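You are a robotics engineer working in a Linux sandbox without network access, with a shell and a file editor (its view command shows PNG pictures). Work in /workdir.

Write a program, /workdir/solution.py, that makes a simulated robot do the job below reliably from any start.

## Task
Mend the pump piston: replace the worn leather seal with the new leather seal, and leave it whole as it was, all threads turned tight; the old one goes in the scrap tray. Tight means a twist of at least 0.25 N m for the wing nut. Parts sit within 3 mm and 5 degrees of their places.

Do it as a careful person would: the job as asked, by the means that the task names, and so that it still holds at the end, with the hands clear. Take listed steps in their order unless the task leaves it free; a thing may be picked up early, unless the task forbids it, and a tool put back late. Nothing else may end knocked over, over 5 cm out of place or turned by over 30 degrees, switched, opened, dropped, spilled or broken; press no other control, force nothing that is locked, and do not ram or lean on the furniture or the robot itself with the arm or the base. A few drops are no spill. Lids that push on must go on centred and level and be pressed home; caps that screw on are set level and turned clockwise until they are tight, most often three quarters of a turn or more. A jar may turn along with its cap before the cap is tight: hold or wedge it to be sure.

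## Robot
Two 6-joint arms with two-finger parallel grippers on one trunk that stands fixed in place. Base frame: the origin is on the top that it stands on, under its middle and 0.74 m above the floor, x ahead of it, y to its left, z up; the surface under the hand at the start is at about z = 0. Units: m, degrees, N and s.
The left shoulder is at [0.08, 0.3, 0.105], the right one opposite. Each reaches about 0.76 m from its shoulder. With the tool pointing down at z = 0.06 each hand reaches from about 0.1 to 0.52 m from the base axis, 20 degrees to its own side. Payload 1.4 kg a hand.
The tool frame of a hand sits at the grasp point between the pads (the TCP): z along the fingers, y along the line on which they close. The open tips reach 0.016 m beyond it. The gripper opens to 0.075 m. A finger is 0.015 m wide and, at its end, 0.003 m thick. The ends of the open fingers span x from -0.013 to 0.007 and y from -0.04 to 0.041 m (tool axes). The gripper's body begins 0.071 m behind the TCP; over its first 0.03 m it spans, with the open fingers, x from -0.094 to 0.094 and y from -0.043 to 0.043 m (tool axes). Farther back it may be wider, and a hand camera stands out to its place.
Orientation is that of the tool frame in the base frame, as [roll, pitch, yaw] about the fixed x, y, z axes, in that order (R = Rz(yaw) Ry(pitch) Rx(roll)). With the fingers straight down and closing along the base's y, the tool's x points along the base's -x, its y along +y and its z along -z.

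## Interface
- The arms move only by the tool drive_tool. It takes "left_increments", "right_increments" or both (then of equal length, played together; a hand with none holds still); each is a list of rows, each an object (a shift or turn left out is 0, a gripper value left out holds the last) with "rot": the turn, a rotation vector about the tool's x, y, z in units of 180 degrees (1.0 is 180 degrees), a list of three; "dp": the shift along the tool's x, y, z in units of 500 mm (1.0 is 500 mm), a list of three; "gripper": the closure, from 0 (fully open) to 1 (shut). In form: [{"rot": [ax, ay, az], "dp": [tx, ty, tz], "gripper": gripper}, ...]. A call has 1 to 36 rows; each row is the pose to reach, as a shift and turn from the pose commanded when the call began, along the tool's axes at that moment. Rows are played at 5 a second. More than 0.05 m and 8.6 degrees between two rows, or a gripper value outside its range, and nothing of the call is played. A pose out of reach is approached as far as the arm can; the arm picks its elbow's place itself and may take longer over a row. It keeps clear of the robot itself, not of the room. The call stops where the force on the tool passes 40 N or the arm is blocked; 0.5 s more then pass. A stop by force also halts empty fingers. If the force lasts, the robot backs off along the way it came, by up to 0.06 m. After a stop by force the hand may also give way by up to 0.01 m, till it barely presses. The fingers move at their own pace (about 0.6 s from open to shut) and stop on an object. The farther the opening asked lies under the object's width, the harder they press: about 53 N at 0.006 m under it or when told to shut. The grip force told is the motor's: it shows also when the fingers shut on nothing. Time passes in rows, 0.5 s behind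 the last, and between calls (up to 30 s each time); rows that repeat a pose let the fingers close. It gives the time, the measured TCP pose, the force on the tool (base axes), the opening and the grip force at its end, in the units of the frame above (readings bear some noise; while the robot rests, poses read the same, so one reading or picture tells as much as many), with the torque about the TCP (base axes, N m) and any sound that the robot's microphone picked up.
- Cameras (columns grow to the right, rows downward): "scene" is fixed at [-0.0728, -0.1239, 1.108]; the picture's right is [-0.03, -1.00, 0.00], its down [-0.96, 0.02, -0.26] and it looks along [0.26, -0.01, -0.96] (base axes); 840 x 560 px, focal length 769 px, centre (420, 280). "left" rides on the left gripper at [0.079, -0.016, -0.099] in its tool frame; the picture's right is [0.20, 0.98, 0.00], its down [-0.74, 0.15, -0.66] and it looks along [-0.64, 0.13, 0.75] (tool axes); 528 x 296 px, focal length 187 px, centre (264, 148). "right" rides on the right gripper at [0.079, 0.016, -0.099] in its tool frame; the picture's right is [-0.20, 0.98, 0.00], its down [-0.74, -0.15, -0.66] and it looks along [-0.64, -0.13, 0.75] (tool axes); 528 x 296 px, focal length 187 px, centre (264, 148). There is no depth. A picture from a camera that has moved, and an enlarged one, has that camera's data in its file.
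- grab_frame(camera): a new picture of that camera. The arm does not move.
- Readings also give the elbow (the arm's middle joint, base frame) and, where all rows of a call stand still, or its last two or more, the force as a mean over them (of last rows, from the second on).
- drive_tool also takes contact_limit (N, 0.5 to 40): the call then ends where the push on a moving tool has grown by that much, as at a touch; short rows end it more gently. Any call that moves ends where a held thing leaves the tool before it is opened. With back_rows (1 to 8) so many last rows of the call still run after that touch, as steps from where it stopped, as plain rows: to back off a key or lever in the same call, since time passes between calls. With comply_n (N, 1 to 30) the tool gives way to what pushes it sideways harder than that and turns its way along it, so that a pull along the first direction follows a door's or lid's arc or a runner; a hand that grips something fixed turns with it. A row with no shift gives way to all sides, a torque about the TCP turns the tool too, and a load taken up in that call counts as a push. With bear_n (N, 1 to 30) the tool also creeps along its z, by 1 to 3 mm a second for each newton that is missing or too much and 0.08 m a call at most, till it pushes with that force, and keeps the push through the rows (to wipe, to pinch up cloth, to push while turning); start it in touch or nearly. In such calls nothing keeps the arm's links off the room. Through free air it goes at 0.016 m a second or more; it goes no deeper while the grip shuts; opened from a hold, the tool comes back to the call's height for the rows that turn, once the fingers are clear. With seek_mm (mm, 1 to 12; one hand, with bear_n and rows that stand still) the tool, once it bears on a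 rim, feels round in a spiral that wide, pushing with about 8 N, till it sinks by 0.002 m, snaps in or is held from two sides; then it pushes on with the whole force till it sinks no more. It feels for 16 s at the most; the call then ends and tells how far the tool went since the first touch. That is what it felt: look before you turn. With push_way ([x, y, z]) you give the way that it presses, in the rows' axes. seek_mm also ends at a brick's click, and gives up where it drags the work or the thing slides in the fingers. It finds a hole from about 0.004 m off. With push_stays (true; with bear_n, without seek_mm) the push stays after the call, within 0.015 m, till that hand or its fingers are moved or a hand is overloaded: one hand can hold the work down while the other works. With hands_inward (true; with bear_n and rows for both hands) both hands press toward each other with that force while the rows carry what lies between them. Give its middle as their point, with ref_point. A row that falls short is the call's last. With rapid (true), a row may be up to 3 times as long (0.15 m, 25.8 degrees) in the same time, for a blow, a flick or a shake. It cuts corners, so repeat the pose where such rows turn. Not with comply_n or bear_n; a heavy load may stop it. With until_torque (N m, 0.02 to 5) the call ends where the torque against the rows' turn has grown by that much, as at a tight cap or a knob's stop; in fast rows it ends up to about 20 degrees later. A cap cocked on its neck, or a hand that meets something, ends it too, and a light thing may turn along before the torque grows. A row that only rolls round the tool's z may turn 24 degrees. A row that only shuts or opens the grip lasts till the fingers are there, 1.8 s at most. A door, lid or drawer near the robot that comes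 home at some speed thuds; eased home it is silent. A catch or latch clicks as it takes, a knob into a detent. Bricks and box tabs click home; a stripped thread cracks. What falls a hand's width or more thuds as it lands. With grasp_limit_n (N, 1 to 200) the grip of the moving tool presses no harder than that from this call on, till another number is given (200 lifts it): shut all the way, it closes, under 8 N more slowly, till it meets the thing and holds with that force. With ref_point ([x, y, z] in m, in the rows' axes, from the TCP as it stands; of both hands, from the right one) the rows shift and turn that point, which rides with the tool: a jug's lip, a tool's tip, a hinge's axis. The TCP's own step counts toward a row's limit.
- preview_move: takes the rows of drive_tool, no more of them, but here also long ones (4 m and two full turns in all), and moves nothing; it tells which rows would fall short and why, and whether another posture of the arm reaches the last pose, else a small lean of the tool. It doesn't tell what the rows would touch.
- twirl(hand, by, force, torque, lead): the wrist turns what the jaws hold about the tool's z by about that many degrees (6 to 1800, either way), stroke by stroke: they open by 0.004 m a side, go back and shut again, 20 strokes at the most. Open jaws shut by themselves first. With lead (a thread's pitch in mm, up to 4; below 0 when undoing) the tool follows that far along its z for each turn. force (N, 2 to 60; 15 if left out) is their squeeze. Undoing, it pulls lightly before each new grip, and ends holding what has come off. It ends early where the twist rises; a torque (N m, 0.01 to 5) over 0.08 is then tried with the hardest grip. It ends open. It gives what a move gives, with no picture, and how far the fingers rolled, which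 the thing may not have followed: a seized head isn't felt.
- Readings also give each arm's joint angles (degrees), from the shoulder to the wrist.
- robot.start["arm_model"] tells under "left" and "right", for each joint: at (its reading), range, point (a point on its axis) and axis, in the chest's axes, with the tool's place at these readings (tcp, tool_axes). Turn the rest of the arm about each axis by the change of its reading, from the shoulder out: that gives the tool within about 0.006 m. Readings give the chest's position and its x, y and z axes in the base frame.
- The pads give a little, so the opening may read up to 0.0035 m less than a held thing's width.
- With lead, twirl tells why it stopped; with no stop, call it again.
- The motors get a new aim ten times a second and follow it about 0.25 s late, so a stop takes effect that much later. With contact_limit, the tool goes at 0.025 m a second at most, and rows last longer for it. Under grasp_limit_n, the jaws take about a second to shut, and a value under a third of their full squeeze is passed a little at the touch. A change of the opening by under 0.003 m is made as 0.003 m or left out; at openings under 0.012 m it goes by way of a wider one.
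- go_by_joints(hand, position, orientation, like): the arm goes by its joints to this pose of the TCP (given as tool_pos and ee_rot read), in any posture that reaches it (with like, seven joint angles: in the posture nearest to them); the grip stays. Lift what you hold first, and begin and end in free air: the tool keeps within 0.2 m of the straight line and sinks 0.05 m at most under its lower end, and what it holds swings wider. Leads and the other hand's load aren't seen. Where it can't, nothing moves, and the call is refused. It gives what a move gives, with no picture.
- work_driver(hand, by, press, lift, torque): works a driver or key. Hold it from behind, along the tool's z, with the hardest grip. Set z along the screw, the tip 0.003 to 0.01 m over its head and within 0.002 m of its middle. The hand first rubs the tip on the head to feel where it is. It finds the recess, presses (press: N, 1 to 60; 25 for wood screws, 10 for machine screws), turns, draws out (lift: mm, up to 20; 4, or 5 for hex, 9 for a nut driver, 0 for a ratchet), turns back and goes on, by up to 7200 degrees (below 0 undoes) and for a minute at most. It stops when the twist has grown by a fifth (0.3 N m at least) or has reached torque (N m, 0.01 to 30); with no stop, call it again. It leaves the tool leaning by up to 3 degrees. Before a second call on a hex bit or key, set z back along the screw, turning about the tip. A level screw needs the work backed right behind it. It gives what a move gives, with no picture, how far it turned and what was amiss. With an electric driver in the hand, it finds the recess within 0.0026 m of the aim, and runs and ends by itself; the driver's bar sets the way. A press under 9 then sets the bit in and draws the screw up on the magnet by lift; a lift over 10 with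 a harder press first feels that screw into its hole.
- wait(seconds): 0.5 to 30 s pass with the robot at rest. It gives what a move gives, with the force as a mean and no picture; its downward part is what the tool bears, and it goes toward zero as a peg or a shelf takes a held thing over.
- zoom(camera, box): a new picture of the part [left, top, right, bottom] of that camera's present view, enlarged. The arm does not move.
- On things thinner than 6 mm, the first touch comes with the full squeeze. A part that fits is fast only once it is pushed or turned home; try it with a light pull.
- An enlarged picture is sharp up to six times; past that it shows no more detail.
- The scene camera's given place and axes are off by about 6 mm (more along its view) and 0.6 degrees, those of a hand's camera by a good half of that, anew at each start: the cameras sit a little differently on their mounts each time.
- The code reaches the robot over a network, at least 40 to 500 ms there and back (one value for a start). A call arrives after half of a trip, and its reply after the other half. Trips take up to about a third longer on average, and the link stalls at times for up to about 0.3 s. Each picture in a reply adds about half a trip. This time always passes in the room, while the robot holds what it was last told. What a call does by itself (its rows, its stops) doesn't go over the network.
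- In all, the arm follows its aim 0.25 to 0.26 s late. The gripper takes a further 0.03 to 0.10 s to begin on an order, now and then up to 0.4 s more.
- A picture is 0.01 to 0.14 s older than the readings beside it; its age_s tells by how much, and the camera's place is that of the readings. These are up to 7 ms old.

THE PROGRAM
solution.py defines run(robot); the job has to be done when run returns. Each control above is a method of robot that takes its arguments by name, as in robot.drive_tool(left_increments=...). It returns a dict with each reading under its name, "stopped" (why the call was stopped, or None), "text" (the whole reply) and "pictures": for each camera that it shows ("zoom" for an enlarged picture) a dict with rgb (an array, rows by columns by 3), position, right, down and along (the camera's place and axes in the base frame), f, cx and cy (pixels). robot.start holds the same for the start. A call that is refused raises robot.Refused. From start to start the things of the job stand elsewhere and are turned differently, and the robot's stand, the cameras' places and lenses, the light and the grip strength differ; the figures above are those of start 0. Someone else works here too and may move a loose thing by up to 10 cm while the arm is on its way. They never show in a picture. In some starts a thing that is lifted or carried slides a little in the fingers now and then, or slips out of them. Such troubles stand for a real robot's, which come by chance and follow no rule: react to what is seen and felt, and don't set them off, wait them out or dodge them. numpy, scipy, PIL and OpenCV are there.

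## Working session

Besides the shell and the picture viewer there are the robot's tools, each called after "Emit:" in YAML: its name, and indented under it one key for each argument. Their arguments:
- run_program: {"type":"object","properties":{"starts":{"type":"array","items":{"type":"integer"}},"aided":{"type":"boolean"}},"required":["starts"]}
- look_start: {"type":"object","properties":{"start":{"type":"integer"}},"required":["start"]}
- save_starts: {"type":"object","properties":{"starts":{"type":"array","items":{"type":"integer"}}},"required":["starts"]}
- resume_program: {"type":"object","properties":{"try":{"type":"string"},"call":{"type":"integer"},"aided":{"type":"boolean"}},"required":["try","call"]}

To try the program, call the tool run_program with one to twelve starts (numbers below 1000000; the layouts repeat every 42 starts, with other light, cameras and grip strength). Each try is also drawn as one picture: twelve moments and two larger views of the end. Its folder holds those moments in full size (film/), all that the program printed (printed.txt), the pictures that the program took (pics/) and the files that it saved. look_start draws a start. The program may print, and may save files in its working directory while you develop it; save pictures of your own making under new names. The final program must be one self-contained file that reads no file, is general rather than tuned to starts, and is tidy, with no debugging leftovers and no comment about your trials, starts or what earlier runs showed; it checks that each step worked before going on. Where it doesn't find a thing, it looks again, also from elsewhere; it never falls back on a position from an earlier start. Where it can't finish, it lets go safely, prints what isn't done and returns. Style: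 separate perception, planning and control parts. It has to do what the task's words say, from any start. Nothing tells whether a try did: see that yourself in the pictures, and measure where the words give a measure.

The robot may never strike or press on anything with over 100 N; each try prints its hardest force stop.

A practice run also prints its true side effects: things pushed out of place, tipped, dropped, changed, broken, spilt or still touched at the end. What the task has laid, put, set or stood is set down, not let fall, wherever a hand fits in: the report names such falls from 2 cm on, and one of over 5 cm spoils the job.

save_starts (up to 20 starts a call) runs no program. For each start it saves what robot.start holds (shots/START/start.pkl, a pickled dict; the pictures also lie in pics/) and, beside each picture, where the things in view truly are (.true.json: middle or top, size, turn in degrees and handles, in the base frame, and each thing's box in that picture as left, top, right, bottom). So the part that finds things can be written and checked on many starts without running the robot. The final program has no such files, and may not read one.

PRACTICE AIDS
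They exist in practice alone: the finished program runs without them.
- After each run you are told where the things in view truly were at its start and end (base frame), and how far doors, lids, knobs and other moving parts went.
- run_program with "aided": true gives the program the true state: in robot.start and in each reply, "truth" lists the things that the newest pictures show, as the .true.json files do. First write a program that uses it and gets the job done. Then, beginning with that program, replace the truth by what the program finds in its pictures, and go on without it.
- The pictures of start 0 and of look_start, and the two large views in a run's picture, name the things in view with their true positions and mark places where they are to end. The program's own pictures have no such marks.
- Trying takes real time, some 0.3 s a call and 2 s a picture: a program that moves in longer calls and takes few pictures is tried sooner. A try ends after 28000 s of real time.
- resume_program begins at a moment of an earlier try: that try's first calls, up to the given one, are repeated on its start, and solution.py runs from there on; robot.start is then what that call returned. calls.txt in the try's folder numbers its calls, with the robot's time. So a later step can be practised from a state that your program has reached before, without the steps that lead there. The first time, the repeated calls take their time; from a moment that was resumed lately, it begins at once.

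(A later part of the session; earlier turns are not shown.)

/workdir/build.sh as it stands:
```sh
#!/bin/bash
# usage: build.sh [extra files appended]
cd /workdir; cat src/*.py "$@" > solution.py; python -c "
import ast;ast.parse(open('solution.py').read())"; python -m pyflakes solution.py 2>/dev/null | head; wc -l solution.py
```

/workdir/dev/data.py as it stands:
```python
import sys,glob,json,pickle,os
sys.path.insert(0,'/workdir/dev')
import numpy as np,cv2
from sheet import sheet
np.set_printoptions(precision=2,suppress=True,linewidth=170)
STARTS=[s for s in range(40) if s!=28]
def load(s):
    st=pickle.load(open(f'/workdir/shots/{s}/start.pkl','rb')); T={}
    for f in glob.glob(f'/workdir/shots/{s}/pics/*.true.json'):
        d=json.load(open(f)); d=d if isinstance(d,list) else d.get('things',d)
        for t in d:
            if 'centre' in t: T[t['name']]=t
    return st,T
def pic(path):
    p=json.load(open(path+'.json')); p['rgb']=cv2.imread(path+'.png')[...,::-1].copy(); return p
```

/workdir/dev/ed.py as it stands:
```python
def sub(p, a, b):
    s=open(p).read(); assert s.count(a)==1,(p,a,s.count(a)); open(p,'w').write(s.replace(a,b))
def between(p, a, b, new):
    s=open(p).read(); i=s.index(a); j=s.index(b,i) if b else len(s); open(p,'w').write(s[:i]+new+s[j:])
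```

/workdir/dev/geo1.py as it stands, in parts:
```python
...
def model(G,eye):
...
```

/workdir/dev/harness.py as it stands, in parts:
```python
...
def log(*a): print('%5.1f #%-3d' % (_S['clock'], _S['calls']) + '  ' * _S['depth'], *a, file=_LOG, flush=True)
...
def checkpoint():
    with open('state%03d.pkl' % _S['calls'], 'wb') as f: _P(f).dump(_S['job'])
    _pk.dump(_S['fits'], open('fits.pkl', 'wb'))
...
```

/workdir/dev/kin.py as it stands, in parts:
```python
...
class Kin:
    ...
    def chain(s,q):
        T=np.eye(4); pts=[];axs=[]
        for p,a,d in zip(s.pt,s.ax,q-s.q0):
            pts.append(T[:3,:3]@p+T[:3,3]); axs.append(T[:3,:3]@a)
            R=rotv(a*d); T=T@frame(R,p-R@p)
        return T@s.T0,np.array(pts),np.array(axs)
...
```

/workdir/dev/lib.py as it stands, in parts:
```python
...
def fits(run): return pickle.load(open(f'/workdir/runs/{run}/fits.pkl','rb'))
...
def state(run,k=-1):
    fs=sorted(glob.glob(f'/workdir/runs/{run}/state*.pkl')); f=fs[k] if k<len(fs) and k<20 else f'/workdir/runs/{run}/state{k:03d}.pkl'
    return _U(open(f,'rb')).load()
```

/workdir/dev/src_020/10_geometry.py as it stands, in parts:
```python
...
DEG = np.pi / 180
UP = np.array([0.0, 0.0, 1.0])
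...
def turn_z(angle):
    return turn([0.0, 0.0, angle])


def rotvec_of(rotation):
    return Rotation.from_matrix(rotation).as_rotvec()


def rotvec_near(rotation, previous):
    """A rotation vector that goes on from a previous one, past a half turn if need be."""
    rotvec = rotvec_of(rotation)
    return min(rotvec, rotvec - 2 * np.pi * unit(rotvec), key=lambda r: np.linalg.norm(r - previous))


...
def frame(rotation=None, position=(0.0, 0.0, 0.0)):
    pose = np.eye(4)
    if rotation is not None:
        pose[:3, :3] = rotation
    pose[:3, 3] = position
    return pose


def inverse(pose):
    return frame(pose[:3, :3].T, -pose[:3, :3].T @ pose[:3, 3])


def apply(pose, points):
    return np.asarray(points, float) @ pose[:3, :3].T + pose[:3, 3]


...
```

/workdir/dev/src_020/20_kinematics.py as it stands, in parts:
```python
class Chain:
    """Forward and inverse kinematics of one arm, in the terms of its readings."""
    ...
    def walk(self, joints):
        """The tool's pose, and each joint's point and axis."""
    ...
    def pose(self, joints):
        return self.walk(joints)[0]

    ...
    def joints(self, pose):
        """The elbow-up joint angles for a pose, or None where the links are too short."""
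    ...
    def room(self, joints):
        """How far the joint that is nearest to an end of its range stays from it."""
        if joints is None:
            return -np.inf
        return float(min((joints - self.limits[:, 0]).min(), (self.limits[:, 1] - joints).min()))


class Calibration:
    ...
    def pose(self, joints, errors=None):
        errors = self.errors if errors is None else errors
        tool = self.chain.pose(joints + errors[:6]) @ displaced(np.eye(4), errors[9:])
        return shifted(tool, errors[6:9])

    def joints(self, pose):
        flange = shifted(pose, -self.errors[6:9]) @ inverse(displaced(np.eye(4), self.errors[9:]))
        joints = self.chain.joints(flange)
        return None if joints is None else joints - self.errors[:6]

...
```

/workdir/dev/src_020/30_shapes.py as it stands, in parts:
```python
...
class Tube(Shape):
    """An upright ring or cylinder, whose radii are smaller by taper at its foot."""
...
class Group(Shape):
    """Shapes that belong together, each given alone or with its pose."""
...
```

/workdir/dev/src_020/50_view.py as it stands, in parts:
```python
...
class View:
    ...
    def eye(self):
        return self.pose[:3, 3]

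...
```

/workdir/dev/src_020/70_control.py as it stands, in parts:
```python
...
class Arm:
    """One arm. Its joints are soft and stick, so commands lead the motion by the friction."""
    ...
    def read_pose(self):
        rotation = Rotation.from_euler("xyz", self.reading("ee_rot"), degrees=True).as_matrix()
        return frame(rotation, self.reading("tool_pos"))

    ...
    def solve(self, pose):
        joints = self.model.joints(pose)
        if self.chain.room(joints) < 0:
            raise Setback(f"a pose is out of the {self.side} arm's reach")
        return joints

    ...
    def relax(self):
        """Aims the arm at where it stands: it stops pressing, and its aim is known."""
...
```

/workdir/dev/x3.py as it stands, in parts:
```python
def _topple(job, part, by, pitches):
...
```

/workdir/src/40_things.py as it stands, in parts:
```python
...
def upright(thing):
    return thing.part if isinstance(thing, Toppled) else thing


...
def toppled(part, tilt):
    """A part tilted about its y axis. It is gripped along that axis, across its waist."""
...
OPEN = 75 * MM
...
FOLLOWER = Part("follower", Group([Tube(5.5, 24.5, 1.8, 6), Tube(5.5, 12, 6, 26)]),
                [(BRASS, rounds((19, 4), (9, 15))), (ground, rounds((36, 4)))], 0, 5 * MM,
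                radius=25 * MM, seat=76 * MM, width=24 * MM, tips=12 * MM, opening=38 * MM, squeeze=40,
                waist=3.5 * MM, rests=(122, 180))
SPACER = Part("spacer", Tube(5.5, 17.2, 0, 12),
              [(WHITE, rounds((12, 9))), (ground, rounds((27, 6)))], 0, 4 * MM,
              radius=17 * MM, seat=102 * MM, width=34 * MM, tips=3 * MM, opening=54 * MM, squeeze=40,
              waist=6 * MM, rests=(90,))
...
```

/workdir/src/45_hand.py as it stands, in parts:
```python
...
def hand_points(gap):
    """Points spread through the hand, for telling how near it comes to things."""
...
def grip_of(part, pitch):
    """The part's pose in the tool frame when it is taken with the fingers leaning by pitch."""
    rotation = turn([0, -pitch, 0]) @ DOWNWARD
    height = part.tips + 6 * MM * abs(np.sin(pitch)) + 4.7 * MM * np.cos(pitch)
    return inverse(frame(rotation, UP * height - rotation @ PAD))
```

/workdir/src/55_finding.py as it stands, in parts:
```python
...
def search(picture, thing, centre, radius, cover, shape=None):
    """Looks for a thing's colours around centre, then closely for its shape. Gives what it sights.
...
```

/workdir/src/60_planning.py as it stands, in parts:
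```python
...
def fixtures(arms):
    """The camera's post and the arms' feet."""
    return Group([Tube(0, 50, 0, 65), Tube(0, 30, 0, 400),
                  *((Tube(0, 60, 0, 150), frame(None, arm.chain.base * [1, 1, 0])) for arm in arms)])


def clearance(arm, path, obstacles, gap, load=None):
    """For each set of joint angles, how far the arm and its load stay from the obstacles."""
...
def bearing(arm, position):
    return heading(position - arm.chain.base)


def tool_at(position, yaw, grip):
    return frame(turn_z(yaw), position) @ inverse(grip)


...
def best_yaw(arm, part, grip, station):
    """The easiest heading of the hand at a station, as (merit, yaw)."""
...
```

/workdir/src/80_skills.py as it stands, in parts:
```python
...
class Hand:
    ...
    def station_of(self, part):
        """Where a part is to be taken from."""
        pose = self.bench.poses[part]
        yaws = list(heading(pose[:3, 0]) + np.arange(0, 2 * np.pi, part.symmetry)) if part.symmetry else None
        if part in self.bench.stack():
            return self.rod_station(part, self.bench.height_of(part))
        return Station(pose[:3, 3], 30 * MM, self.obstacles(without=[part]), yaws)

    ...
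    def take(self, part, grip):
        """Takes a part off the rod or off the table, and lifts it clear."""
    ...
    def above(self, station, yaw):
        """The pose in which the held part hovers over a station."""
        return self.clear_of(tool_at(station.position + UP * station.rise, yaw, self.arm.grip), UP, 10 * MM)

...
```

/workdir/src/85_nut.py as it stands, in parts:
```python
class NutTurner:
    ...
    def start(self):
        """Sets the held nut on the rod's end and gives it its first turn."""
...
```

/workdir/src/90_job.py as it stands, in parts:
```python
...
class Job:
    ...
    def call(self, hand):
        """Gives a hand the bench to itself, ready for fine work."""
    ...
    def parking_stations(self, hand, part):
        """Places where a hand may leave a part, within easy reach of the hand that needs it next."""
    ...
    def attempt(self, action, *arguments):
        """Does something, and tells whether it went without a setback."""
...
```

```bash
cd /workdir && cat > dev/t.py <<'EOF'
import sys; sys.path.insert(0,'dev')
from ed import *
between('dev/x3.py', "def _topple(", "def _settle", '''def _topple(job, part, by, _=None):
    form = next(t for t in job.bench.poses if upright(t) is part)
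    tilt = getattr(form, 'tilt', 0); lie = getattr(form, 'lie', np.eye(4))
    new = toppled(part, tilt + by)
    for hand, pitch, flip in itertools.product(job.hands, range(-35, 41, 5), (0, 1)):
        arm = hand.arm; grip = grip_of(form, pitch * DEG) @ frame(turn_z(np.pi * flip))
        end = pitch + (by if flip else -by)
        g2 = grip @ lie @ inverse(new.lie)
        if -35 <= end <= 48 and best_yaw(arm, form, grip, hand.station_of(form))[0] > 0.1 and any(best_yaw(arm, new, g2, s)[0] > 0.3 for s in job.parking_stations(hand, form)): break
    log('pitch', pitch, flip, arm.side)
    job.call(hand).take(form, grip)
    arm.part = new; arm.grip = arm.grip @ lie @ inverse(arm.part.lie)
    keep = new.width; new.width = form.width
    job.attempt(job.park, hand)
    new.width = keep
''')
between('dev/x3.py', "    log('TOPPLE follower')", "    form = next(t for t in job.bench.poses if upright(t) is FOLLOWER)", '')
EOF
python dev/t.py; ./build.sh dev/harness.py dev/x3.py; ls runs/024_start32/state*
```

```text
2319 solution.pyls: cannot access 'runs/024_start32/state*': No such file or directory
```

```bash
cd /workdir && cat > dev/t.py <<'EOF'
import sys; sys.path.insert(0,'dev')
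from ed import *
sub('dev/x3.py', "    form = next(t for t in job.bench.poses if upright(t) is FOLLOWER)", "    log('TOPPLE follower'); _topple(job, FOLLOWER, -80); checkpoint()\n    form = next(t for t in job.bench.poses if upright(t) is FOLLOWER)")
EOF
python dev/t.py; ./build.sh dev/harness.py dev/x3.py; tail -7 dev/x3.py
```

```text
2320 solution.py
    log('STATE', [_fmt(t) for t in job.bench.poses])
def experiment(job, robot):
    for h in job.hands: h.arm.readings = robot.start; h.arm.command = None
    log('TOPPLE follower'); _topple(job, FOLLOWER, -80); checkpoint()
    form = next(t for t in job.bench.poses if upright(t) is FOLLOWER)
    log('FLIP follower', _fmt(form)); _topple(job, FOLLOWER, 58, (30, 25, 35, 20, 40, 15)); _settle(job)
    log('TOPPLE nut'); _topple(job, NUT, -60, (-25, -20, -15, -10, -5, 0)); _settle(job)
```

Emit:
resume_program:
  try: "023_start32"
  call: 311

```text
start 32: the program ran to its end; ended at 750 s after 119 calls; force stops 0; side effects: pp follower is still touched; picture: runs/025_start32/film.png
truly, at the start (base frame, m): piston body middle [0.31, 0.07, 0.059], turned -90.0 degrees; new leather seal middle [0.331, 0.231, 0.009], turned 112.0 degrees; follower middle [0.31, 0.07, 0.089], turned -90.0 degrees; spacer middle [0.31, 0.07, 0.108], turned -90.0 degrees; wing nut middle [0.31, 0.07, 0.126], turned -90.0 degrees; worn leather seal middle [0.31, 0.07, 0.081], turned -90.0 degrees; scrap tray top [0.34, -0.2, 0.004], turned -90.0 degrees; scrap tray middle [0.34, -0.2, 0.015], turned -90.0 degrees; leaflet middle [0.561, 0.192, 0.133], turned -71.0 degrees; pump barrel middle [0.64, -0.43, 0.108], turned -90.0 degrees; bench oiler middle [0.67, 0.61, 0.086], turned -60.0 degrees
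truly, at the end (base frame, m): piston body middle [0.31, 0.07, 0.059], turned -90.0 degrees; new leather seal middle [0.331, 0.353, 0.009], turned 164.0 degrees; follower middle [0.203, -0.197, 0.068], turned 76.0 degrees; spacer middle [0.192, -0.053, 0.006], turned 161.0 degrees; wing nut middle [0.172, 0.094, 0.008], turned -16.0 degrees; worn leather seal middle [0.31, 0.07, 0.081], turned -90.0 degrees; scrap tray top [0.34, -0.2, 0.004], turned -90.0 degrees; scrap tray middle [0.34, -0.2, 0.015], turned -90.0 degrees; leaflet middle [0.567, 0.189, 0.133], turned -72.0 degrees
Setback: the right arm stopped: out of reach
Setback: the right arm stopped: out of reach
Setback: the right arm stopped: out of reach
Setback: the right arm stopped: out of reach
Setback: the right arm stopped: out of reach
Setback: the right arm stopped: out of reach
Setback: the right arm stopped: out of reach
Setback: the right arm stopped: out of reach
Setback: the right arm stopped: out of reach
Setback: the right arm stopped: out of reach
Setback: the right arm stopped: out of reach
```

```bash
cd /workdir && grep -v " glide\| trim\|set_gap\| shut \|stow\| lift\|let_go\|-> True\|match stack\| lower\|see_held" runs/025_start32/log.txt | cut -c1-140 | head -120
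```

```text
528.3 #311 TOPPLE follower
528.3 #311 pitch -35 0 left
528.3 #311 take follower [-10.1   0.   26.8]
540.8 #314   see_on_table follower
540.8 #315     match follower pic 315 sup 0.90 seen 1.00 at [179.6 125.9   2.5] d [ 1.5 -0.1  0.9  0.2  0.1 -0. ]
540.8 #315   -> follower
540.8 #315   close_on follower [179.6 125.9   2.5] -1.759 [-10.1   0.   26.8]
551.2 #322 park left
551.2 #323     match follower@80 pic 323 sup 0.80 seen 0.82 at [185.2 145.2  35.9] d [ 0.1  0.3 -0.1  0.5  0.4  0.2]
551.2 #323   set_down St[184.  51.   0.]
555.8 #325       match follower@80 pic 325 sup 0.89 seen 0.82 at [181.3  57.9  31. ] d [ 0.1 -0.3  0.  -0.2 -0.   0.1]
561.1 #328     see_on_table follower@-80
561.1 #329       match follower pic 329 sup 0.11 seen 1.00 at [184.6  64.9  -2.4] d [-1.4 17.2 -3.8  0.   0.7  0. ]
561.1 #329       match follower@122 pic 329 sup 0.89 seen 1.00 at [180.7  62.    1.5] d [-5.3 14.3  0.1  0.1  0.  -4.2]
561.1 #329       match follower@180 pic 329 sup 0.24 seen 1.00 at [240.6   9.8  -2.4] d [ 54.6 -38.   -3.7   0.2  -0.4  -0. ]
561.1 #329     -> follower@122
561.1 #329 FLIP follower follower@122
561.1 #329 pitch -20 1 left
561.1 #329 take follower@122 [-6.4  0.  31.2]
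566.1 #330   see_on_table follower@122
566.1 #331     match follower pic 331 sup 0.21 seen 1.00 at [182.4  68.8  -2.4] d [ 1.7  6.8 -3.8  0.1  0.1 -0. ]
566.1 #331     match follower@122 pic 331 sup 0.78 seen 1.00 at [178.7  63.9   1.1] d [-2.   1.8 -0.3 -0.3 -0.1 -0.6]
566.1 #331     match follower@180 pic 331 sup 0.21 seen 1.00 at [178.4  65.    0.4] d [-2.3  3.  -1.   0.1  0.   0. ]
566.1 #331   -> follower@122
566.1 #331   close_on follower@122 [178.7  63.9   1.1] 1.946 [-6.4  0.  31.2]
574.9 #336 park left
574.9 #337     match follower@180 pic 337 sup 0.76 seen 0.91 at [174.   78.2  47.1] d [-0.2 -0.1  1.7 -0.8  0.1  0. ]
574.9 #337   set_down St[264. 211.   0.]
585.4 #340       match follower@180 pic 340 sup 0.75 seen 0.91 at [265.7 208.7  37. ] d [ 0.1  0.1  0.   0.1 -0.   0. ]
590.5 #343     see_on_table follower@180
590.5 #344       match follower pic 344 sup 0.29 seen 1.00 at [269.9 231.8   9.8] d [ 4.9 22.1  8.3  1.   0.2 -0. ]
590.5 #344       match follower@122 pic 344 sup 0.31 seen 1.00 at [264.3 207.9  -0.1] d [-0.7 -1.8 -1.5 -0.7  0.2 -3. ]
590.5 #344       match follower@180 pic 344 sup 0.82 seen 1.00 at [264.9 210.1   0.5] d [-0.1  0.4 -0.9  1.3 -0.2 -0. ]
590.5 #344     -> follower@180
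590.5 #344 stand_up follower@180
590.5 #344   take follower@180 [-8.4  0.  31.2]
595.9 #345     see_on_table follower@180
595.9 #346       match follower pic 346 sup 0.55 seen 1.00 at [262.9 212.4   5.4] d [-2.   2.2  4.9  0.3  0.   0. ]
595.9 #346       match follower@122 pic 346 sup 0.24 seen 1.00 at [266.9 213.2  -3.4] d [ 2.   3.1 -3.9 -0.3  0.4 -1.2]
595.9 #346       match follower@180 pic 346 sup 0.83 seen 1.00 at [263.3 210.8   0.4] d [-1.7  0.7 -0.1  0.   0.2  0. ]
595.9 #346     -> follower@180
595.9 #346     close_on follower@180 [263.3 210.8   0.4] 0.111 [-8.4  0.  31.2]
605.2 #351   park left
605.2 #352       match follower@110 pic 352 sup 0.87 seen 0.92 at [245.8 207.   49.6] d [0.2 0.1 0.1 0.5 0.3 0.1]
605.2 #352     set_down St[184.  51.   0.]
611.3 #354         match follower@110 pic 354 sup 0.87 seen 0.93 at [182.6  57.2  36.8] d [ 0.   0.2  0.   0.4 -0.1 -0. ]
616.8 #357       see_on_table follower@110
616.8 #358         match follower pic 358 sup 0.18 seen 1.00 at [196.6  42.    2.6] d [11.5 -5.9  1.5 -0.1 -0.2  0. ]
616.8 #358         match follower@122 pic 358 sup 0.67 seen 1.00 at [193.4  36.5  -0.3] d [  8.3 -11.5  -1.4  -0.2  -0.1   3.1]
616.8 #358         match follower@180 pic 358 sup 0.23 seen 1.00 at [188.5  43.7  -2.4] d [ 3.5 -4.3 -3.6  0.1 -0.4 -0. ]
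616.8 #358       -> follower@122
616.8 #358 stand_up follower@122
624.9 #359   take follower@122 [17.  0. 27.]
634.8 #362     see_on_table follower@122
634.8 #363       match follower pic 363 sup 0.23 seen 1.00 at [187.8  39.9  -1.5] d [-5.6  3.4 -1.3 -0.3 -0.1 -0. ]
634.8 #363       match follower@122 pic 363 sup 0.82 seen 1.00 at [183.3  49.1  -0.8] d [-10.1  12.6  -0.6   0.9   0.5  -3.5]
634.8 #363       match follower@180 pic 363 sup 0.06 seen 1.00 at [203.    5.3  -1.5] d [  9.6 -31.2  -1.3  -0.2   0.2   0. ]
634.8 #363     -> follower@122
636.9 #364     see_on_table follower@122
636.9 #365       match follower pic 365 sup 0.22 seen 1.00 at [186.8  45.1  -4.4] d [ 3.5 -4.  -3.5 -0.4  0.2  0. ]
636.9 #365       match follower@122 pic 365 sup 0.80 seen 1.00 at [182.9  50.2  -0.1] d [-0.4  1.1  0.8  1.   0.6  0.2]
636.9 #365       match follower@180 pic 365 sup 0.21 seen 1.00 at [182.3  52.5   3.9] d [-1.   3.4  4.7  0.6 -0.  -0. ]
636.9 #365     -> follower@122
636.9 #365     close_on follower@122 [182.9  50.2  -0.1] -1.113 [17.  0. 27.]
645.9 #370   park right
645.9 #371       match follower@37 pic 371 sup 0.83 seen 0.93 at [176.1  61.1  55. ] d [ 0.9 -0.5  0.5  0.2  0.5 -0.5]
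645.9 #371     set_down St[ 184. -189.    0.]
655.8 #372         !! drive_tool None right hand out of reach, approached as far as the arm can: row 29 (row 29: the arm would meet the robo
655.8 #372     SETBACK in set_down the right arm stopped: out of reach
655.8 #372 retreat
656.6 #373 park right
656.6 #374     match follower@37 pic 374 sup 0.84 seen 0.93 at [ 182.5 -180.    53.9] d [ 0.1 -0.   0.1 -0.  -0.1 -0.1]
656.6 #374   set_down St[ 184. -189.    0.]
658.7 #375       !! drive_tool None right hand out of reach, approached as far as the arm can: row 1 (row 1: the arm would meet the robot's 
658.7 #375   SETBACK in set_down the right arm stopped: out of reach
658.7 #375 retreat
659.5 #376 park right
659.5 #377     match follower@37 pic 377 sup 0.84 seen 0.93 at [ 182.5 -180.4   52.9] d [-0.   0.   0.   0.   0.1 -0.1]
659.5 #377   set_down St[ 184. -189.    0.]
661.6 #378       !! drive_tool None right hand out of reach, approached as far as the arm can: row 1 (row 1: the arm would meet the robot's 
661.6 #378   SETBACK in set_down the right arm stopped: out of reach
661.6 #378 retreat
662.4 #379 park right
662.4 #380     match follower@37 pic 380 sup 0.82 seen 0.93 at [ 182.3 -180.1   52.9] d [ 0.  -0.   0.  -0.  -0.  -0.1]
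662.4 #380   set_down St[ 184. -189.    0.]
664.5 #381       !! drive_tool None right hand out of reach, approached as far as the arm can: row 1 (row 1: the arm would meet the robot's 
664.5 #381   SETBACK in set_down the right arm stopped: out of reach
664.5 #381 retreat
665.3 #382 park right
665.3 #383     match follower@37 pic 383 sup 0.85 seen 0.93 at [ 182.3 -180.3   52.9] d [-0. -0.  0. -0.  0.  0.]
665.3 #383   set_down St[ 184. -189.    0.]
667.4 #384       !! drive_tool None right hand out of reach, approached as far as the arm can: row 1 (row 1: the arm would meet the robot's 
667.4 #384   SETBACK in set_down the right arm stopped: out of reach
667.4 #384 retreat
668.2 #385 STATE ['piston', 'worn seal', 'scrap tray', 'leaflet', 'spacer', 'wing nut', 'new seal']
668.2 #385 TOPPLE nut
668.2 #385 pitch 25 1 left
676.3 #386 take wing nut [ 6.4  0.  22.6]
684.2 #388   see_on_table wing nut
684.2 #389     match nut pic 389 sup 0.81 seen 1.00 at [429.3 -82.8   0.7] d [ 8.8  0.7  2.  -0.1 -0.2  0.6]
684.2 #389   -> wing nut
684.2 #389   close_on wing nut [429.3 -82.8   0.7] 2.299 [ 6.4  0.  22.6]
695.2 #396 park left
695.2 #397     match nut@60 pic 397 sup 0.78 seen 1.00 at [436.4 -93.3  50.8] d [-0.4  0.5  1.   0.2 -0.5 -0.1]
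695.2 #397   set_down St[164.  91.   0.]
712.9 #400       match nut@60 pic 400 sup 0.66 seen 1.00 at [165.4  90.9  40.3] d [0.  0.1 0.1 0.2 0.1 0. ]
718.6 #403     see_on_table wing nut@-60
718.6 #404       match nut pic 404 sup 0.18 seen 1.00 at [160.7  94.6  -1. ] d [-1.3  7.5 -2.   0.1  0.2 -3.8]
718.6 #404       match nut@90 pic 404 sup 0.29 seen 1.00 at [166.7 100.9  -2.2] d [ 4.7 13.9 -3.2 -0.  -0.   2.3]
718.6 #404       match nut@126 pic 404 sup 0.85 seen 1.00 at [166.6 100.6   0.9] d [ 4.6 13.5 -0.2  0.6 -0.1  2.4]
718.6 #404     -> wing nut@126
718.6 #404 park right
718.6 #405     match follower@37 pic 405 sup 0.77 seen 0.94 at [  78.8 -506.5  199.7] d [-0.  -0.   0.1 -0.3 -0.1 -0. ]
718.6 #405   set_down St[ 184. -189.    0.]
728.6 #407       !! drive_tool None right hand out of reach, approached as far as the arm can: row 32 (row 32: the arm would meet the robot'
728.6 #407   SETBACK in set_down the right arm stopped: out of reach
728.6 #407 retreat
729.4 #408 retreat
731.6 #410 park right
731.6 #411     match follower@37 pic 411 sup 0.80 seen 0.93 at [ 191.1 -195.3   49. ] d [ 0.  -0.1 -0.  -0.2 -0.1  0.1]
```

```bash
cd /workdir && grep "out of reach, app" runs/025_start32/log.txt | head -2; grep -l "would meet" runs/0*/log.txt; cat > dev/t.py <<'EOF'
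import sys, time; sys.path.insert(0,'dev')
from lib import *
def selfd(arm, q, gap):
    piv = arm.chain.walk(q + arm.model.errors[:6])[1]
    P = apply(arm.model.pose(q), hand_points(round(gap, 2)))
    out = []
    for a, b in ((piv[1], piv[2]), (piv[2], piv[3])):
        t = np.clip((P - a) @ (b - a) / ((b - a) @ (b - a)), 0, 1)
        out.append(np.linalg.norm(P - a - t[:, None] * (b - a), axis=1).min())
    return (np.array(out) * 1e3).round()
job = state('025_start32', 373)
arm = job.hands[1].arm
print(np.degrees(arm.joints).round(), selfd(arm, arm.joints, arm.gap), clearance(arm, [arm.joints], fixtures([arm]), arm.gap), arm.pose.round(2))
print(apply(arm.pose, arm.mount[:3,3]), arm.chain.walk(arm.joints)[1].round(3))
EOF
python dev/t.py
```

```text
655.8 #372         !! drive_tool None right hand out of reach, approached as far as the arm can: row 29 (row 29: the arm would meet the robot's body; short by 0.012 m and 7.0 degrees)
658.7 #375       !! drive_tool None right hand out of reach, approached as far as the arm can: row 1 (row 1: the arm would meet the robot's body; short by 0.003 m and 4.0 degrees)
runs/025_start32/log.txt
[ 92. -24. 148.  61. 128. -62.] [71. 27.] [0.03] [[ 0.73 -0.32  0.6   0.17]
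 [-0.36 -0.93 -0.07 -0.18]
 [ 0.58 -0.16 -0.8   0.08]
 [ 0.    0.    0.    1.  ]]
[ 0.17 -0.22  0.2 ] [[ 0.06 -0.3   0.06]
 [ 0.06 -0.28  0.1 ]
 [ 0.06 -0.39  0.35]
 [ 0.05 -0.15  0.26]
 [ 0.05 -0.12  0.18]
 [ 0.08 -0.16  0.16]]
```

```bash
cd /workdir && cat > dev/x4.py <<'EOF'
def run(robot):
    import pickle
    rng = np.random.default_rng(1); out = []
    for side in ('left', 'right'):
        arm = Arm(robot, side); here = arm.read_pose(); sg = 1 if side == 'left' else -1
        n = 0
        while n < 450:
            pos = np.array([rng.uniform(-0.02, 0.27), sg * rng.uniform(-0.12, 0.42), rng.uniform(0.02, 0.2)])
            pose = tool_at(pos, bearing(arm, pos) + rng.uniform(-110, 110) * DEG, grip_of(SPACER, rng.uniform(-30, 45) * DEG))
            q = arm.chain.joints(pose)
            if arm.chain.room(q) < 2 * DEG: continue
            c = clearance(arm, [q], Group([Tube(0, 30, 0, 400), (Tube(0, 60, 0, 150), frame(None, arm.chain.base * [1, 1, 0])), (Tube(0, 60, 0, 150), frame(None, arm.chain.base * [1, -1, 0]))]), OPEN)[0]
            if not -0.02 < c < 0.045: continue
            n += 1
            up = q.copy(); up[1] += 0; mid = np.r_[np.clip(q[0], -25 * DEG, 25 * DEG), arm.joints[1:]]
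            path = [mid, (mid + q) / 2, q]
            rows, rot = [], np.zeros(3)
            for j in path:
                step = inverse(here) @ arm.chain.pose(j); rot = rotvec_near(step[:3, :3], rot)
                rows.append({"dp": (step[:3, 3] / 0.5).tolist(), "rot": (rot / np.pi).tolist()})
            try: text = robot.preview_move(**{side + '_increments': rows})['text']
            except robot.Refused as e: text = 'REFUSED ' + str(e)
            out.append((side, q, text))
    pickle.dump(out, open('previews.pkl', 'wb'))
EOF
./build.sh dev/x4.py
```

```text
2200 solution.py
```

Emit:
run_program:
  starts: [0]
  aided: true

```text
start 0: the program ran to its end; ended at 364 s after 900 calls; force stops 0; side effects: none; picture: runs/026_start0/film.png
truly, at the start (base frame, m): piston body middle [0.21, -0.18, 0.059], turned -90.0 degrees; new leather seal middle [0.169, -0.045, 0.009], turned 67.0 degrees; follower middle [0.21, -0.18, 0.089], turned -90.0 degrees; spacer middle [0.21, -0.18, 0.108], turned -90.0 degrees; wing nut middle [0.21, -0.18, 0.126], turned -90.0 degrees; worn leather seal middle [0.21, -0.18, 0.081], turned -90.0 degrees; scrap tray top [0.24, -0.45, 0.004], turned -90.0 degrees; leaflet middle [0.456, -0.206, 0.133], turned -103.0 degrees; bench oiler middle [0.57, 0.36, 0.086], turned -60.0 degrees; scrap tray middle [0.24, -0.45, 0.015], turned -90.0 degrees; tallow tin middle [0.58, 0.24, 0.023], turned -80.0 degrees
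truly, at the end (base frame, m): piston body middle [0.21, -0.18, 0.059], turned -90.0 degrees; new leather seal middle [0.169, -0.045, 0.009], turned 67.0 degrees; follower middle [0.21, -0.18, 0.089], turned -90.0 degrees; spacer middle [0.21, -0.18, 0.108], turned -90.0 degrees; wing nut middle [0.21, -0.18, 0.126], turned -90.0 degrees; worn leather seal middle [0.21, -0.18, 0.081], turned -90.0 degrees; scrap tray top [0.24, -0.45, 0.004], turned -90.0 degrees; leaflet middle [0.456, -0.206, 0.133], turned -103.0 degrees; bench oiler middle [0.57, 0.36, 0.086], turned -60.0 degrees; scrap tray middle [0.24, -0.45, 0.015], turned -90.0 degrees; tallow tin middle [0.58, 0.24, 0.023], turned -80.0 degrees
```

```bash
cd /workdir && cat > dev/t.py <<'EOF'
import sys, re, collections; sys.path.insert(0,'dev')
from lib import *
out = pickle.load(open('runs/026_start0/previews.pkl','rb'))
c = collections.Counter(re.sub(r'[\d.]+', 'N', t)[:230] for s, q, t in out)
for k, v in c.most_common(12): print(v, repr(k))
EOF
python dev/t.py
```

```text
802 'every row is in reach'
18 "left hand would fall short: row N (row N: the arm would meet the robot's body; short by N m and N degrees; no clear posture reaches the last pose from here)"
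17 "right hand would fall short: row N (row N: the arm would meet the robot's body; short by N m and N degrees; no clear posture reaches the last pose from here)"
8 "left hand would fall short: row N (row N: the arm would meet the robot's body; short by N m and N degrees; no clear posture reaches the last pose from here; it does with the tool turned by [-N, -N, -N] degrees about the base axes)"
6 "right hand would fall short: row N (row N: the arm would meet the robot's body; short by N m and N degrees; no clear posture reaches the last pose from here; it does with the tool turned by [-N, -N, -N] degrees about the base axes"
5 "left hand would fall short: row N (row N: the arm would meet the robot's body; short by N m and N degrees; no clear posture reaches the last pose from here; it does with the tool turned by [-N, N, -N] degrees about the base axes)"
5 "left hand would fall short: row N (row N: the arm would meet the robot's body; short by N m and N degrees; another posture of the arm reaches the last pose)"
5 "left hand would fall short: row N (row N: the arm would meet the robot's body; short by N m and N degrees; no clear posture reaches the last pose from here; it does with the tool turned by [N, N, N] degrees about the base axes)"
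5 "right hand would fall short: row N (row N: the arm would meet the robot's body; short by N m and N degrees; no clear posture reaches the last pose from here; it does with the tool turned by [N, N, N] degrees about the base axes)"
4 "left hand would fall short: row N (row N: the arm would meet the robot's body; short by N m and N degrees; no clear posture reaches the last pose from here; it does with the tool turned by [-N, -N, N] degrees about the base axes)"
4 "right hand would fall short: row N (row N: the arm would meet the robot's body; short by N m and N degrees; no clear posture reaches the last pose from here; it does with the tool turned by [-N, -N, N] degrees about the base axes)"
3 "left hand would fall short: row N (row N: the arm would meet the robot's body; short by N m and N degrees; no clear posture reaches the last pose from here; it does with the tool turned by [N, N, -N] degrees about the base axes)"
```

```bash
cd /workdir && cat > dev/t.py <<'EOF'
import sys, re, collections; sys.path.insert(0,'dev')
from lib import *
out = pickle.load(open('runs/026_start0/previews.pkl','rb'))
class R: pass
r = R(); r.start = pickle.load(open('shots/0/start.pkl','rb'))
arms = {s: Arm(r, s) for s in ('left','right')}
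rows = []
for s, q, t in out:
    arm = arms[s]; pose, piv, _ = arm.chain.walk(q)
    P = apply(pose, hand_points(0.08)); sh = np.linspace(0,1,8)[:,None]
    L = np.vstack([piv[2] + (piv[3]-piv[2])*sh, piv[4]])
    b = arm.chain.base; o = b * [1,-1,1]
    def seg(P, a, b):
        t = np.clip((P - a) @ (b - a) / ((b - a) @ (b - a)), 0, 1); return np.linalg.norm(P - a - t[:, None] * (b - a), axis=1).min()
    m = re.search(r'short by ([\d.]+) m', t)
    rows.append(['reach' not in t[:22] and 'fall short' in t, float(m.group(1)) if m else 0, seg(P, np.zeros(3), UP*2), seg(L, np.zeros(3), UP*2), seg(P, b*[1,1,0], b*[1,1,0]+UP*.1), seg(P, piv[1], piv[2]), seg(P, o*[1,1,0], o*[1,1,0]+UP*.1), clearance(arm,[q],fixtures(list(arms.values())),OPEN)[0], *np.degrees(q)/1e3, *pose[:3,3]])
A = np.array(rows); bad = A[:,0] > 0
np.set_printoptions(linewidth=200, suppress=True, threshold=100000)
print('fail', bad.sum(), 'cols: short hand-post link-post hand-foot hand-upper hand-otherfoot clearance q pos')
B = A[bad]; B = B[np.argsort(-B[:,7])]
print((B[:45,1:]*1e3).round().astype(int))
for k,n in ((2,'hand-post'),(3,'link-post'),(4,'hand-foot'),(5,'hand-upper')):
    print(n, [(lo, int(((A[:,k]*1e3>=lo)&(A[:,k]*1e3<lo+10)&bad).sum()), int(((A[:,k]*1e3>=lo)&(A[:,k]*1e3<lo+10)).sum())) for lo in range(0,140,10)])
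EOF
python dev/t.py
```

```text
fail 98 cols: short hand-post link-post hand-foot hand-upper hand-otherfoot clearance q pos
[[ 157   99  216   96   76  405   40  146    1  133   66  109  -40   -5  161   44]
 [   6  283  275   93   32  591   32 -140  -24  129   81   90   -3  -16  359  105]
 [  90   87  167   86   68  392   31  133  -16  139   61   97  -59    1  155   42]
 [  56   45  122  134  108  349   20  124   -7  125   76  115  -59   56 -110  108]
 [  14  332  296   91   33  638   18 -111   -7  131   75   90    1   24  398   67]
 [  46   47  121  130  112  349   16  121  -23  136   50  114   53  -19  101   72]
 [  57  340  304   74   56  644   15 -137   -5  135   71   79   26   20  405   53]
 [  26  104  127   75   20  403   15   85  -21  135   74   91   -6   76  206   74]
 [  40   39   88  124   93  343   14  117   -8  119   79   97  -32   29  142  107]
 [ 131   39  110  139  108  332   14  122    1  120   65   93  -30  -21  111   60]
 [  70  328  272   71   51  635   13  -98  -12  138   67  100  -35   -8  400   48]
 [  44   64   97   82   47  367   11   90  -13  135   71   84   24   25  192   62]
 [  23  370  293   66   47  666   10 -106   -8  140   67   73   40  104 -419   46]
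 [  50   32  105  149  124  335    6  120   -8  121   78  119  113   -4  103   85]
 [  79   95  146   69   25  400    4  128  -13  136   70   89    5   -9  223   55]
 [  61   34  125  109   96  339    4  118  -29  150   30  121   42   11   78   45]
 [  47  162  241   57    3  433    3   51  -41  141   74   89   -8  113 -240   78]
 [  33   28   75  160  123  335    3  114   -9  114   75   90  -41    5 -109  119]
 [  76  336  212   58   38  638    2 -110  -32  145   67   86  -85  -12  407   45]
 [  38  255  301   69   12  536    2    1  -41  136   81   90   -3  129  300   98]
 [  54  132  188   66    3  423    2   69  -32  140   78   90    1   81  241   77]
 [  48  102  164   53   22  403    2  114  -43  137   68   89   -4   11 -191   99]
 [  78   32   83  126  108  330    2  114  -16  134   48  103   42  -20   97   51]
 [ 106   41  113  135   81  333    1  123   11  118   74   98  -19    2 -140   54]
 [  40  241  303   52    5  489    0   20  -39  141   71   89  -10  148 -273   76]
 [  20  347  312   59   31  646    0  -57   -3  137   72   99  -17   75 -392   47]
 [  33   25   91  103   70  335   -1  116  -14  124   66   89   -9  -14 -138   90]
 [  14  338  306   59   21  637   -1  -52   -4  132   80   96  -10   90 -377   75]
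 [   6  206  294   61   40  483   -1   28  -32  130   84   89   23  124 -244  115]
 [   6  113  211   60   40  407   -1   61  -33  140   75  111   95  136  201   66]
 [  30   86  129   69   51  392   -1  106  -32  140   67   94   38   12  191   66]
 [   4  340  233   62   43  623   -2  -38  -30  132   82   94  -50  108  396  108]
 [  21  161  243   61   40  473   -2  154  -31  128   85   91  -40   -8  231  124]
 [   6  264  288   56   36  507   -3   -8  -34  143   72  101   96  184  308   55]
 [  78  331  318   55   35  635   -3  -98   -2  137   72  100  -19    6 -375   48]
 [  12  118  154   64   47  398   -3   86  -33  134   80   87   63   19 -196  100]
 [ 166   21   96  317  222  198   -4  119   24   77   79  118  -91  -25   91  159]
 [   6  119  256   58   39  417   -4   45  -32  142   74   79   72   82  175   75]
 [  13  278  223   55   22  563   -5  -32  -61  135   74   71  -27  163 -325  137]
 [  31   23   78  104   85  320   -5  107  -21  136   47   78  -34  -14  102   59]
 [  15   63  118   65   41  365   -6   85  -24  135   62   90   -4   75  150   71]
 [  53  274  167   49    2  575   -6  -56  -44  142   72   88   -9  105  370   75]
 [  10  123  157   61   41  421   -6   95  -37  134   83   73  -90   43  190   98]
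 [  38  137  245   49   30  404   -6   49  -32  146   72   63 -103  108 -190   43]
 [  36   21   91  153  132  323   -6  117   -9  120   75  122  102    9  -90   96]]
hand-post [(0, 1, 2), (10, 10, 28), (20, 6, 40), (30, 5, 37), (40, 3, 35), (50, 0, 45), (60, 2, 48), (70, 0, 37), (80, 4, 40), (90, 3, 39), (100, 4, 27), (110, 7, 39), (120, 1, 35), (130, 2, 31)]
link-post [(0, 0, 0), (10, 0, 0), (20, 0, 0), (30, 0, 0), (40, 0, 1), (50, 4, 12), (60, 2, 16), (70, 4, 13), (80, 4, 31), (90, 5, 38), (100, 2, 34), (110, 4, 36), (120, 6, 28), (130, 0, 36)]
hand-foot [(0, 0, 0), (10, 0, 0), (20, 0, 0), (30, 5, 5), (40, 20, 20), (50, 27, 39), (60, 13, 40), (70, 3, 41), (80, 2, 45), (90, 3, 49), (100, 4, 59), (110, 1, 52), (120, 3, 60), (130, 4, 36)]
hand-upper [(0, 12, 12), (10, 8, 11), (20, 16, 21), (30, 19, 41), (40, 13, 50), (50, 3, 49), (60, 1, 45), (70, 3, 59), (80, 3, 62), (90, 2, 49), (100, 3, 59), (110, 2, 45), (120, 2, 39), (130, 2, 46)]
```

```bash
cd /workdir && cat >> dev/t.py <<'EOF'
print('-----')
C = A[(A[:,10]*1e3>138)&(A[:,7]>0.004)]; C = C[np.argsort(-C[:,10])]
print((C[:25]*1e3).round().astype(int))
job = state('025_start32', 373); h = job.hands[1]; arm = h.arm
st = [s for s in job.parking_stations(h, arm.part) if abs(s.position[0]-.184)<.002 and abs(s.position[1]+.189)<.002][0]
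m, yaw = best_yaw(arm, arm.part, arm.grip, st); q = arm.solve(h.above(st, yaw)); print(m, np.degrees(q).round())
pose, piv, _ = arm.chain.walk(q); P = apply(pose, hand_points(0.05)); print(seg(P, piv[1], piv[2]), seg(P, piv[0]*[1,1,0], piv[0]*[1,1,0]+UP*.1), seg(piv[3:5], np.zeros(3), UP))
EOF
python dev/t.py | sed -n '/-----/,$p'
```

```text
-----
[[   0    0   60  151   81   65  364   17  115  -39  152   49  120   55   42  137   40]
 [   0    0   41  128   78   58  338   11  110  -39  150   29   91    1  -15   86   69]
 [   0    0  236  293   71   52  474   11   28  -33  147   33  101   17  260 -215   55]
 [   0    0  183  304   68   54  463    9   17  -43  147   61   49  -69  166  186   72]
 [   0    0  133  161   72   55  405   15   83  -39  147   58  127   69  146 -166   61]
 [   0    0  130  191   76   55  346   15   64  -34  146   33  100   15  175  107   64]
 [   0    0  213  295   81   64  481   21   27  -28  146   40  107   34  249  231   42]
 [   0    0  263  305   75   55  475   15   16  -35  146   36   74  -22  261 -212   70]
 [   0    0  220  298   94   75  467   28   24  -31  146   51  122   65  239 -280   51]
 [   0    0  294  278   71   54  533    9  -13  -44  145   52   57  -47  236  277   88]
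 [   0    0  253  297   64   44  509    7   -3  -34  144   62   67  -70  202 -280   55]
 [   0    0  315  236   64   45  569    9  -44  -25  144   66   78   66  193 -327   53]
 [   0    0  150  211   84   66  379   24   58  -26  144   39  104   29  190 -133   47]
 [   0    0  158  255   78   57  404   22   45  -30  144   58   67  -70  152  171   47]
 [   0    0  255  278   72   54  511   16  -17  -20  143   63   77   63  197  263   46]
 [   0    0  328  245   73   55  585   11  -27  -37  143   61   74  -49  190  351   62]
 [   0    0   62  121   85   65  344   27   91  -28  143   55   79  -49   61 -146   41]
 [   0    0  130  178   69   50  415   14   70  -26  143   71  134  100  183 -208   63]
 [   0    0   76  104   93   76  364   31  105  -18  142   63  133  101   98 -131   42]
 [   0    0  273  305   92   73  491   21    7  -36  142   42   61  -37  263 -220   92]
 [   0    0  260  284   78   58  526   23  -11  -24  142   67   52  -99  211 -261   51]
 [   0    0   76  180  107   88  375   36  136  -23  142   54  130   79  -19  122   53]
 [   0    0   41  139   94   76  351   14   87  -37  142   51   58  -50    9 -116   86]
 [   0    0  116  177   93   72  327   31   67  -28  142   34  101   16  171   89   69]
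 [   0    0  129  278   81   65  406   26   36  -13  141   62   73   58  112 -158   44]]
0.640202896283193 [ 92. -13. 148.  61. 129. -62.]
0.0788302116452842 0.09455641760022776 0.1172464411911288
```

```bash
cd /workdir && cat > dev/x4.py <<'EOF'
def experiment(job, robot):
    arm = job.hands[1].arm; arm.readings = robot.start; arm.command = None; arm.relax()
    log(np.degrees(arm.joints))
    for j in range(6):
        res = []
        for d in (-20, -12, -6, -3, 3, 6, 12, 20):
            step = inverse(arm.chain.pose(arm.command)) @ arm.chain.pose(arm.command + np.eye(6)[j] * d * DEG)
            t = robot.preview_move(right_increments=[{"dp": (step[:3, 3] / 0.5).tolist(), "rot": (rotvec_of(step[:3, :3]) / np.pi).tolist()}])['text']
            res.append('%d:%s' % (d, 'ok' if 'every row' in t else 'BODY' if 'body' in t else 'other'))
        log('J%d' % (j + 1), *res)
EOF
./build.sh dev/harness.py dev/x4.py; echo 025_start32/state373.pkl > dev/resume.txt
```

```text
2300 solution.py
```

Emit:
resume_program:
  try: "025_start32"
  call: 373

```text
start 32: the program ran to its end; ended at 662 s after 49 calls; force stops 0; side effects: pp follower is still touched; picture: runs/027_start32/film.png
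truly, at the start (base frame, m): piston body middle [0.31, 0.07, 0.059], turned -90.0 degrees; new leather seal middle [0.331, 0.231, 0.009], turned 112.0 degrees; follower middle [0.31, 0.07, 0.089], turned -90.0 degrees; spacer middle [0.31, 0.07, 0.108], turned -90.0 degrees; wing nut middle [0.31, 0.07, 0.126], turned -90.0 degrees; worn leather seal middle [0.31, 0.07, 0.081], turned -90.0 degrees; scrap tray top [0.34, -0.2, 0.004], turned -90.0 degrees; scrap tray middle [0.34, -0.2, 0.015], turned -90.0 degrees; leaflet middle [0.561, 0.192, 0.133], turned -71.0 degrees; pump barrel middle [0.64, -0.43, 0.108], turned -90.0 degrees; bench oiler middle [0.67, 0.61, 0.086], turned -60.0 degrees
truly, at the end (base frame, m): piston body middle [0.31, 0.07, 0.059], turned -90.0 degrees; new leather seal middle [0.331, 0.353, 0.009], turned 164.0 degrees; follower middle [0.199, -0.189, 0.076], turned 83.0 degrees; spacer middle [0.192, -0.053, 0.006], turned 161.0 degrees; wing nut middle [0.435, -0.083, 0.012], turned -138.0 degrees; worn leather seal middle [0.31, 0.07, 0.081], turned -90.0 degrees; scrap tray top [0.34, -0.2, 0.004], turned -90.0 degrees; scrap tray middle [0.34, -0.2, 0.015], turned -90.0 degrees
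```

```bash
cd /workdir && cut -c1-150 runs/027_start32/log.txt | head -9
```

```text
657.4 #374 [ 92.35 -24.24 147.99  61.28 128.35 -62.14]
657.4 #382 J1 -20:ok -12:ok -6:ok -3:ok 3:ok 6:ok 12:ok 20:BODY
657.4 #390 J2 -20:ok -12:ok -6:ok -3:ok 3:BODY 6:BODY 12:BODY 20:BODY
657.4 #398 J3 -20:ok -12:ok -6:ok -3:ok 3:BODY 6:BODY 12:BODY 20:BODY
657.4 #406 J4 -20:ok -12:ok -6:ok -3:ok 3:ok 6:ok 12:ok 20:BODY
657.4 #414 J5 -20:BODY -12:BODY -6:BODY -3:BODY 3:ok 6:ok 12:ok 20:ok
657.4 #422 J6 -20:ok -12:ok -6:ok -3:ok 3:ok 6:ok 12:ok 20:ok
657.4 #422 end; real 10 cpu 1
657.4 #422 left errors [ 0.41  0.06 -0.08  1.06  0.95  1.38  0.23  0.23 -0.42 -0.09 -0.06 -0.47 -0.46 -0.13 -0.22] lead [0.59 1.23 1.39 1.84 1.48 1.2 
```

```bash
cd /workdir && cat > dev/t.py <<'EOF'
import sys; sys.path.insert(0,'dev')
from lib import *
import os
st = pickle.load(open('shots/0/start.pkl','rb'))
ch = {s: Chain(st, s) for s in ('left','right')}
for run in sorted(glob.glob('runs/019_*') + glob.glob('runs/020_*')):
    best = []
    for f in fits(os.path.basename(run)):
        for s, p, *_ in f['tools']:
            q = ch[s].joints(p)
            if q is not None:
                w = apply(p, ch[s].wrist); best.append((round(np.degrees(q[2])), round(1e3*np.linalg.norm((w - ch[s].base)[:2])), round(w[2]*1e3)))
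    print(run, max(best), min(best, key=lambda b: b[1]))
EOF
python dev/t.py
```

```text
runs/019_start11 (126, 241, 245) (105, 134, 392)
runs/019_start13 (119, 274, 232) (119, 142, 330)
runs/019_start14 (134, 181, 235) (105, 150, 392)
runs/019_start15 (133, 192, 246) (105, 148, 393)
runs/019_start16 (133, 193, 231) (105, 146, 392)
runs/019_start17 (126, 246, 245) (104, 152, 392)
runs/019_start18 (129, 215, 240) (105, 148, 385)
runs/019_start19 (127, 215, 252) (106, 145, 388)
runs/019_start2 (131, 231, 240) (106, 139, 389)
runs/019_start20 (130, 214, 248) (106, 148, 387)
runs/019_start3 (126, 237, 229) (104, 145, 392)
runs/019_start4 (120, 251, 246) (105, 155, 389)
runs/020_start21 (117, 283, 234) (107, 144, 385)
runs/020_start22 (120, 251, 241) (106, 145, 388)
runs/020_start23 (126, 226, 255) (105, 148, 390)
runs/020_start24 (121, 261, 251) (105, 153, 390)
runs/020_start25 (124, 244, 246) (104, 151, 391)
runs/020_start26 (122, 255, 246) (112, 115, 369)
runs/020_start27 (127, 233, 237) (105, 148, 391)
runs/020_start29 (117, 284, 233) (106, 151, 382)
runs/020_start30 (129, 219, 245) (105, 154, 390)
runs/020_start31 (115, 287, 235) (104, 144, 386)
runs/020_start32 (122, 255, 249) (106, 147, 386)
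runs/020_start33 (120, 162, 326) (105, 140, 384)
```

```bash
cd /workdir && cat > dev/t.py <<'EOF'
import sys; sys.path.insert(0,'dev')
from lib import *
import os
st = pickle.load(open('shots/0/start.pkl','rb'))
ch = {s: Chain(st, s) for s in ('left','right')}
def seg(P, a, b):
    t = np.clip((P - a) @ (b - a) / ((b - a) @ (b - a)), 0, 1); return np.linalg.norm(P - a - t[:, None] * (b - a), axis=1).min()
res = []
for run in sorted(glob.glob('runs/019_*') + glob.glob('runs/020_*')):
    best = []
    for f in fits(os.path.basename(run)):
        for s, p, *_ in f['tools']:
            q = ch[s].joints(p)
            if q is not None:
                piv = ch[s].walk(q)[1]; best.append(round(1e3*seg(apply(p, hand_points(0.08)), piv[1], piv[2])))
    res.append(min(best))
print(res)
out = pickle.load(open('runs/026_start0/previews.pkl','rb'))
class R: pass
r = R(); r.start = st
arms = {s: Arm(r, s) for s in ('left','right')}
T = []
for s, q, t in out:
    arm = arms[s]; pose, piv, _ = arm.chain.walk(q)
    if abs(q[0]) < 100*DEG and clearance(arm,[q],fixtures(list(arms.values())),OPEN)[0] > 0.004: T.append((round(1e3*seg(apply(pose, hand_points(0.08)), piv[1], piv[2])), 'fall short' in t))
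print(sorted(T)[:40], [t for t in T if t[1]], len(T))
EOF
python dev/t.py
```

```text
[87, 78, 85, 66, 89, 116, 70, 82, 81, 91, 90, 98, 108, 85, 99, 109, 111, 78, 90, 106, 91, 98, 110, 89]
[(19, False), (20, False), (20, True), (29, False), (30, False), (36, False), (38, False), (39, False), (43, False), (43, False), (44, False), (45, False), (45, False), (46, False), (46, False), (47, False), (47, False), (47, False), (47, True), (48, False), (48, False), (49, False), (49, False), (49, False), (50, False), (50, False), (51, False), (51, True), (52, False), (52, False), (52, False), (53, False), (53, False), (53, False), (53, False), (54, False), (54, False), (54, False), (54, False), (54, False)] [(51, True), (20, True), (47, True)] 643
```

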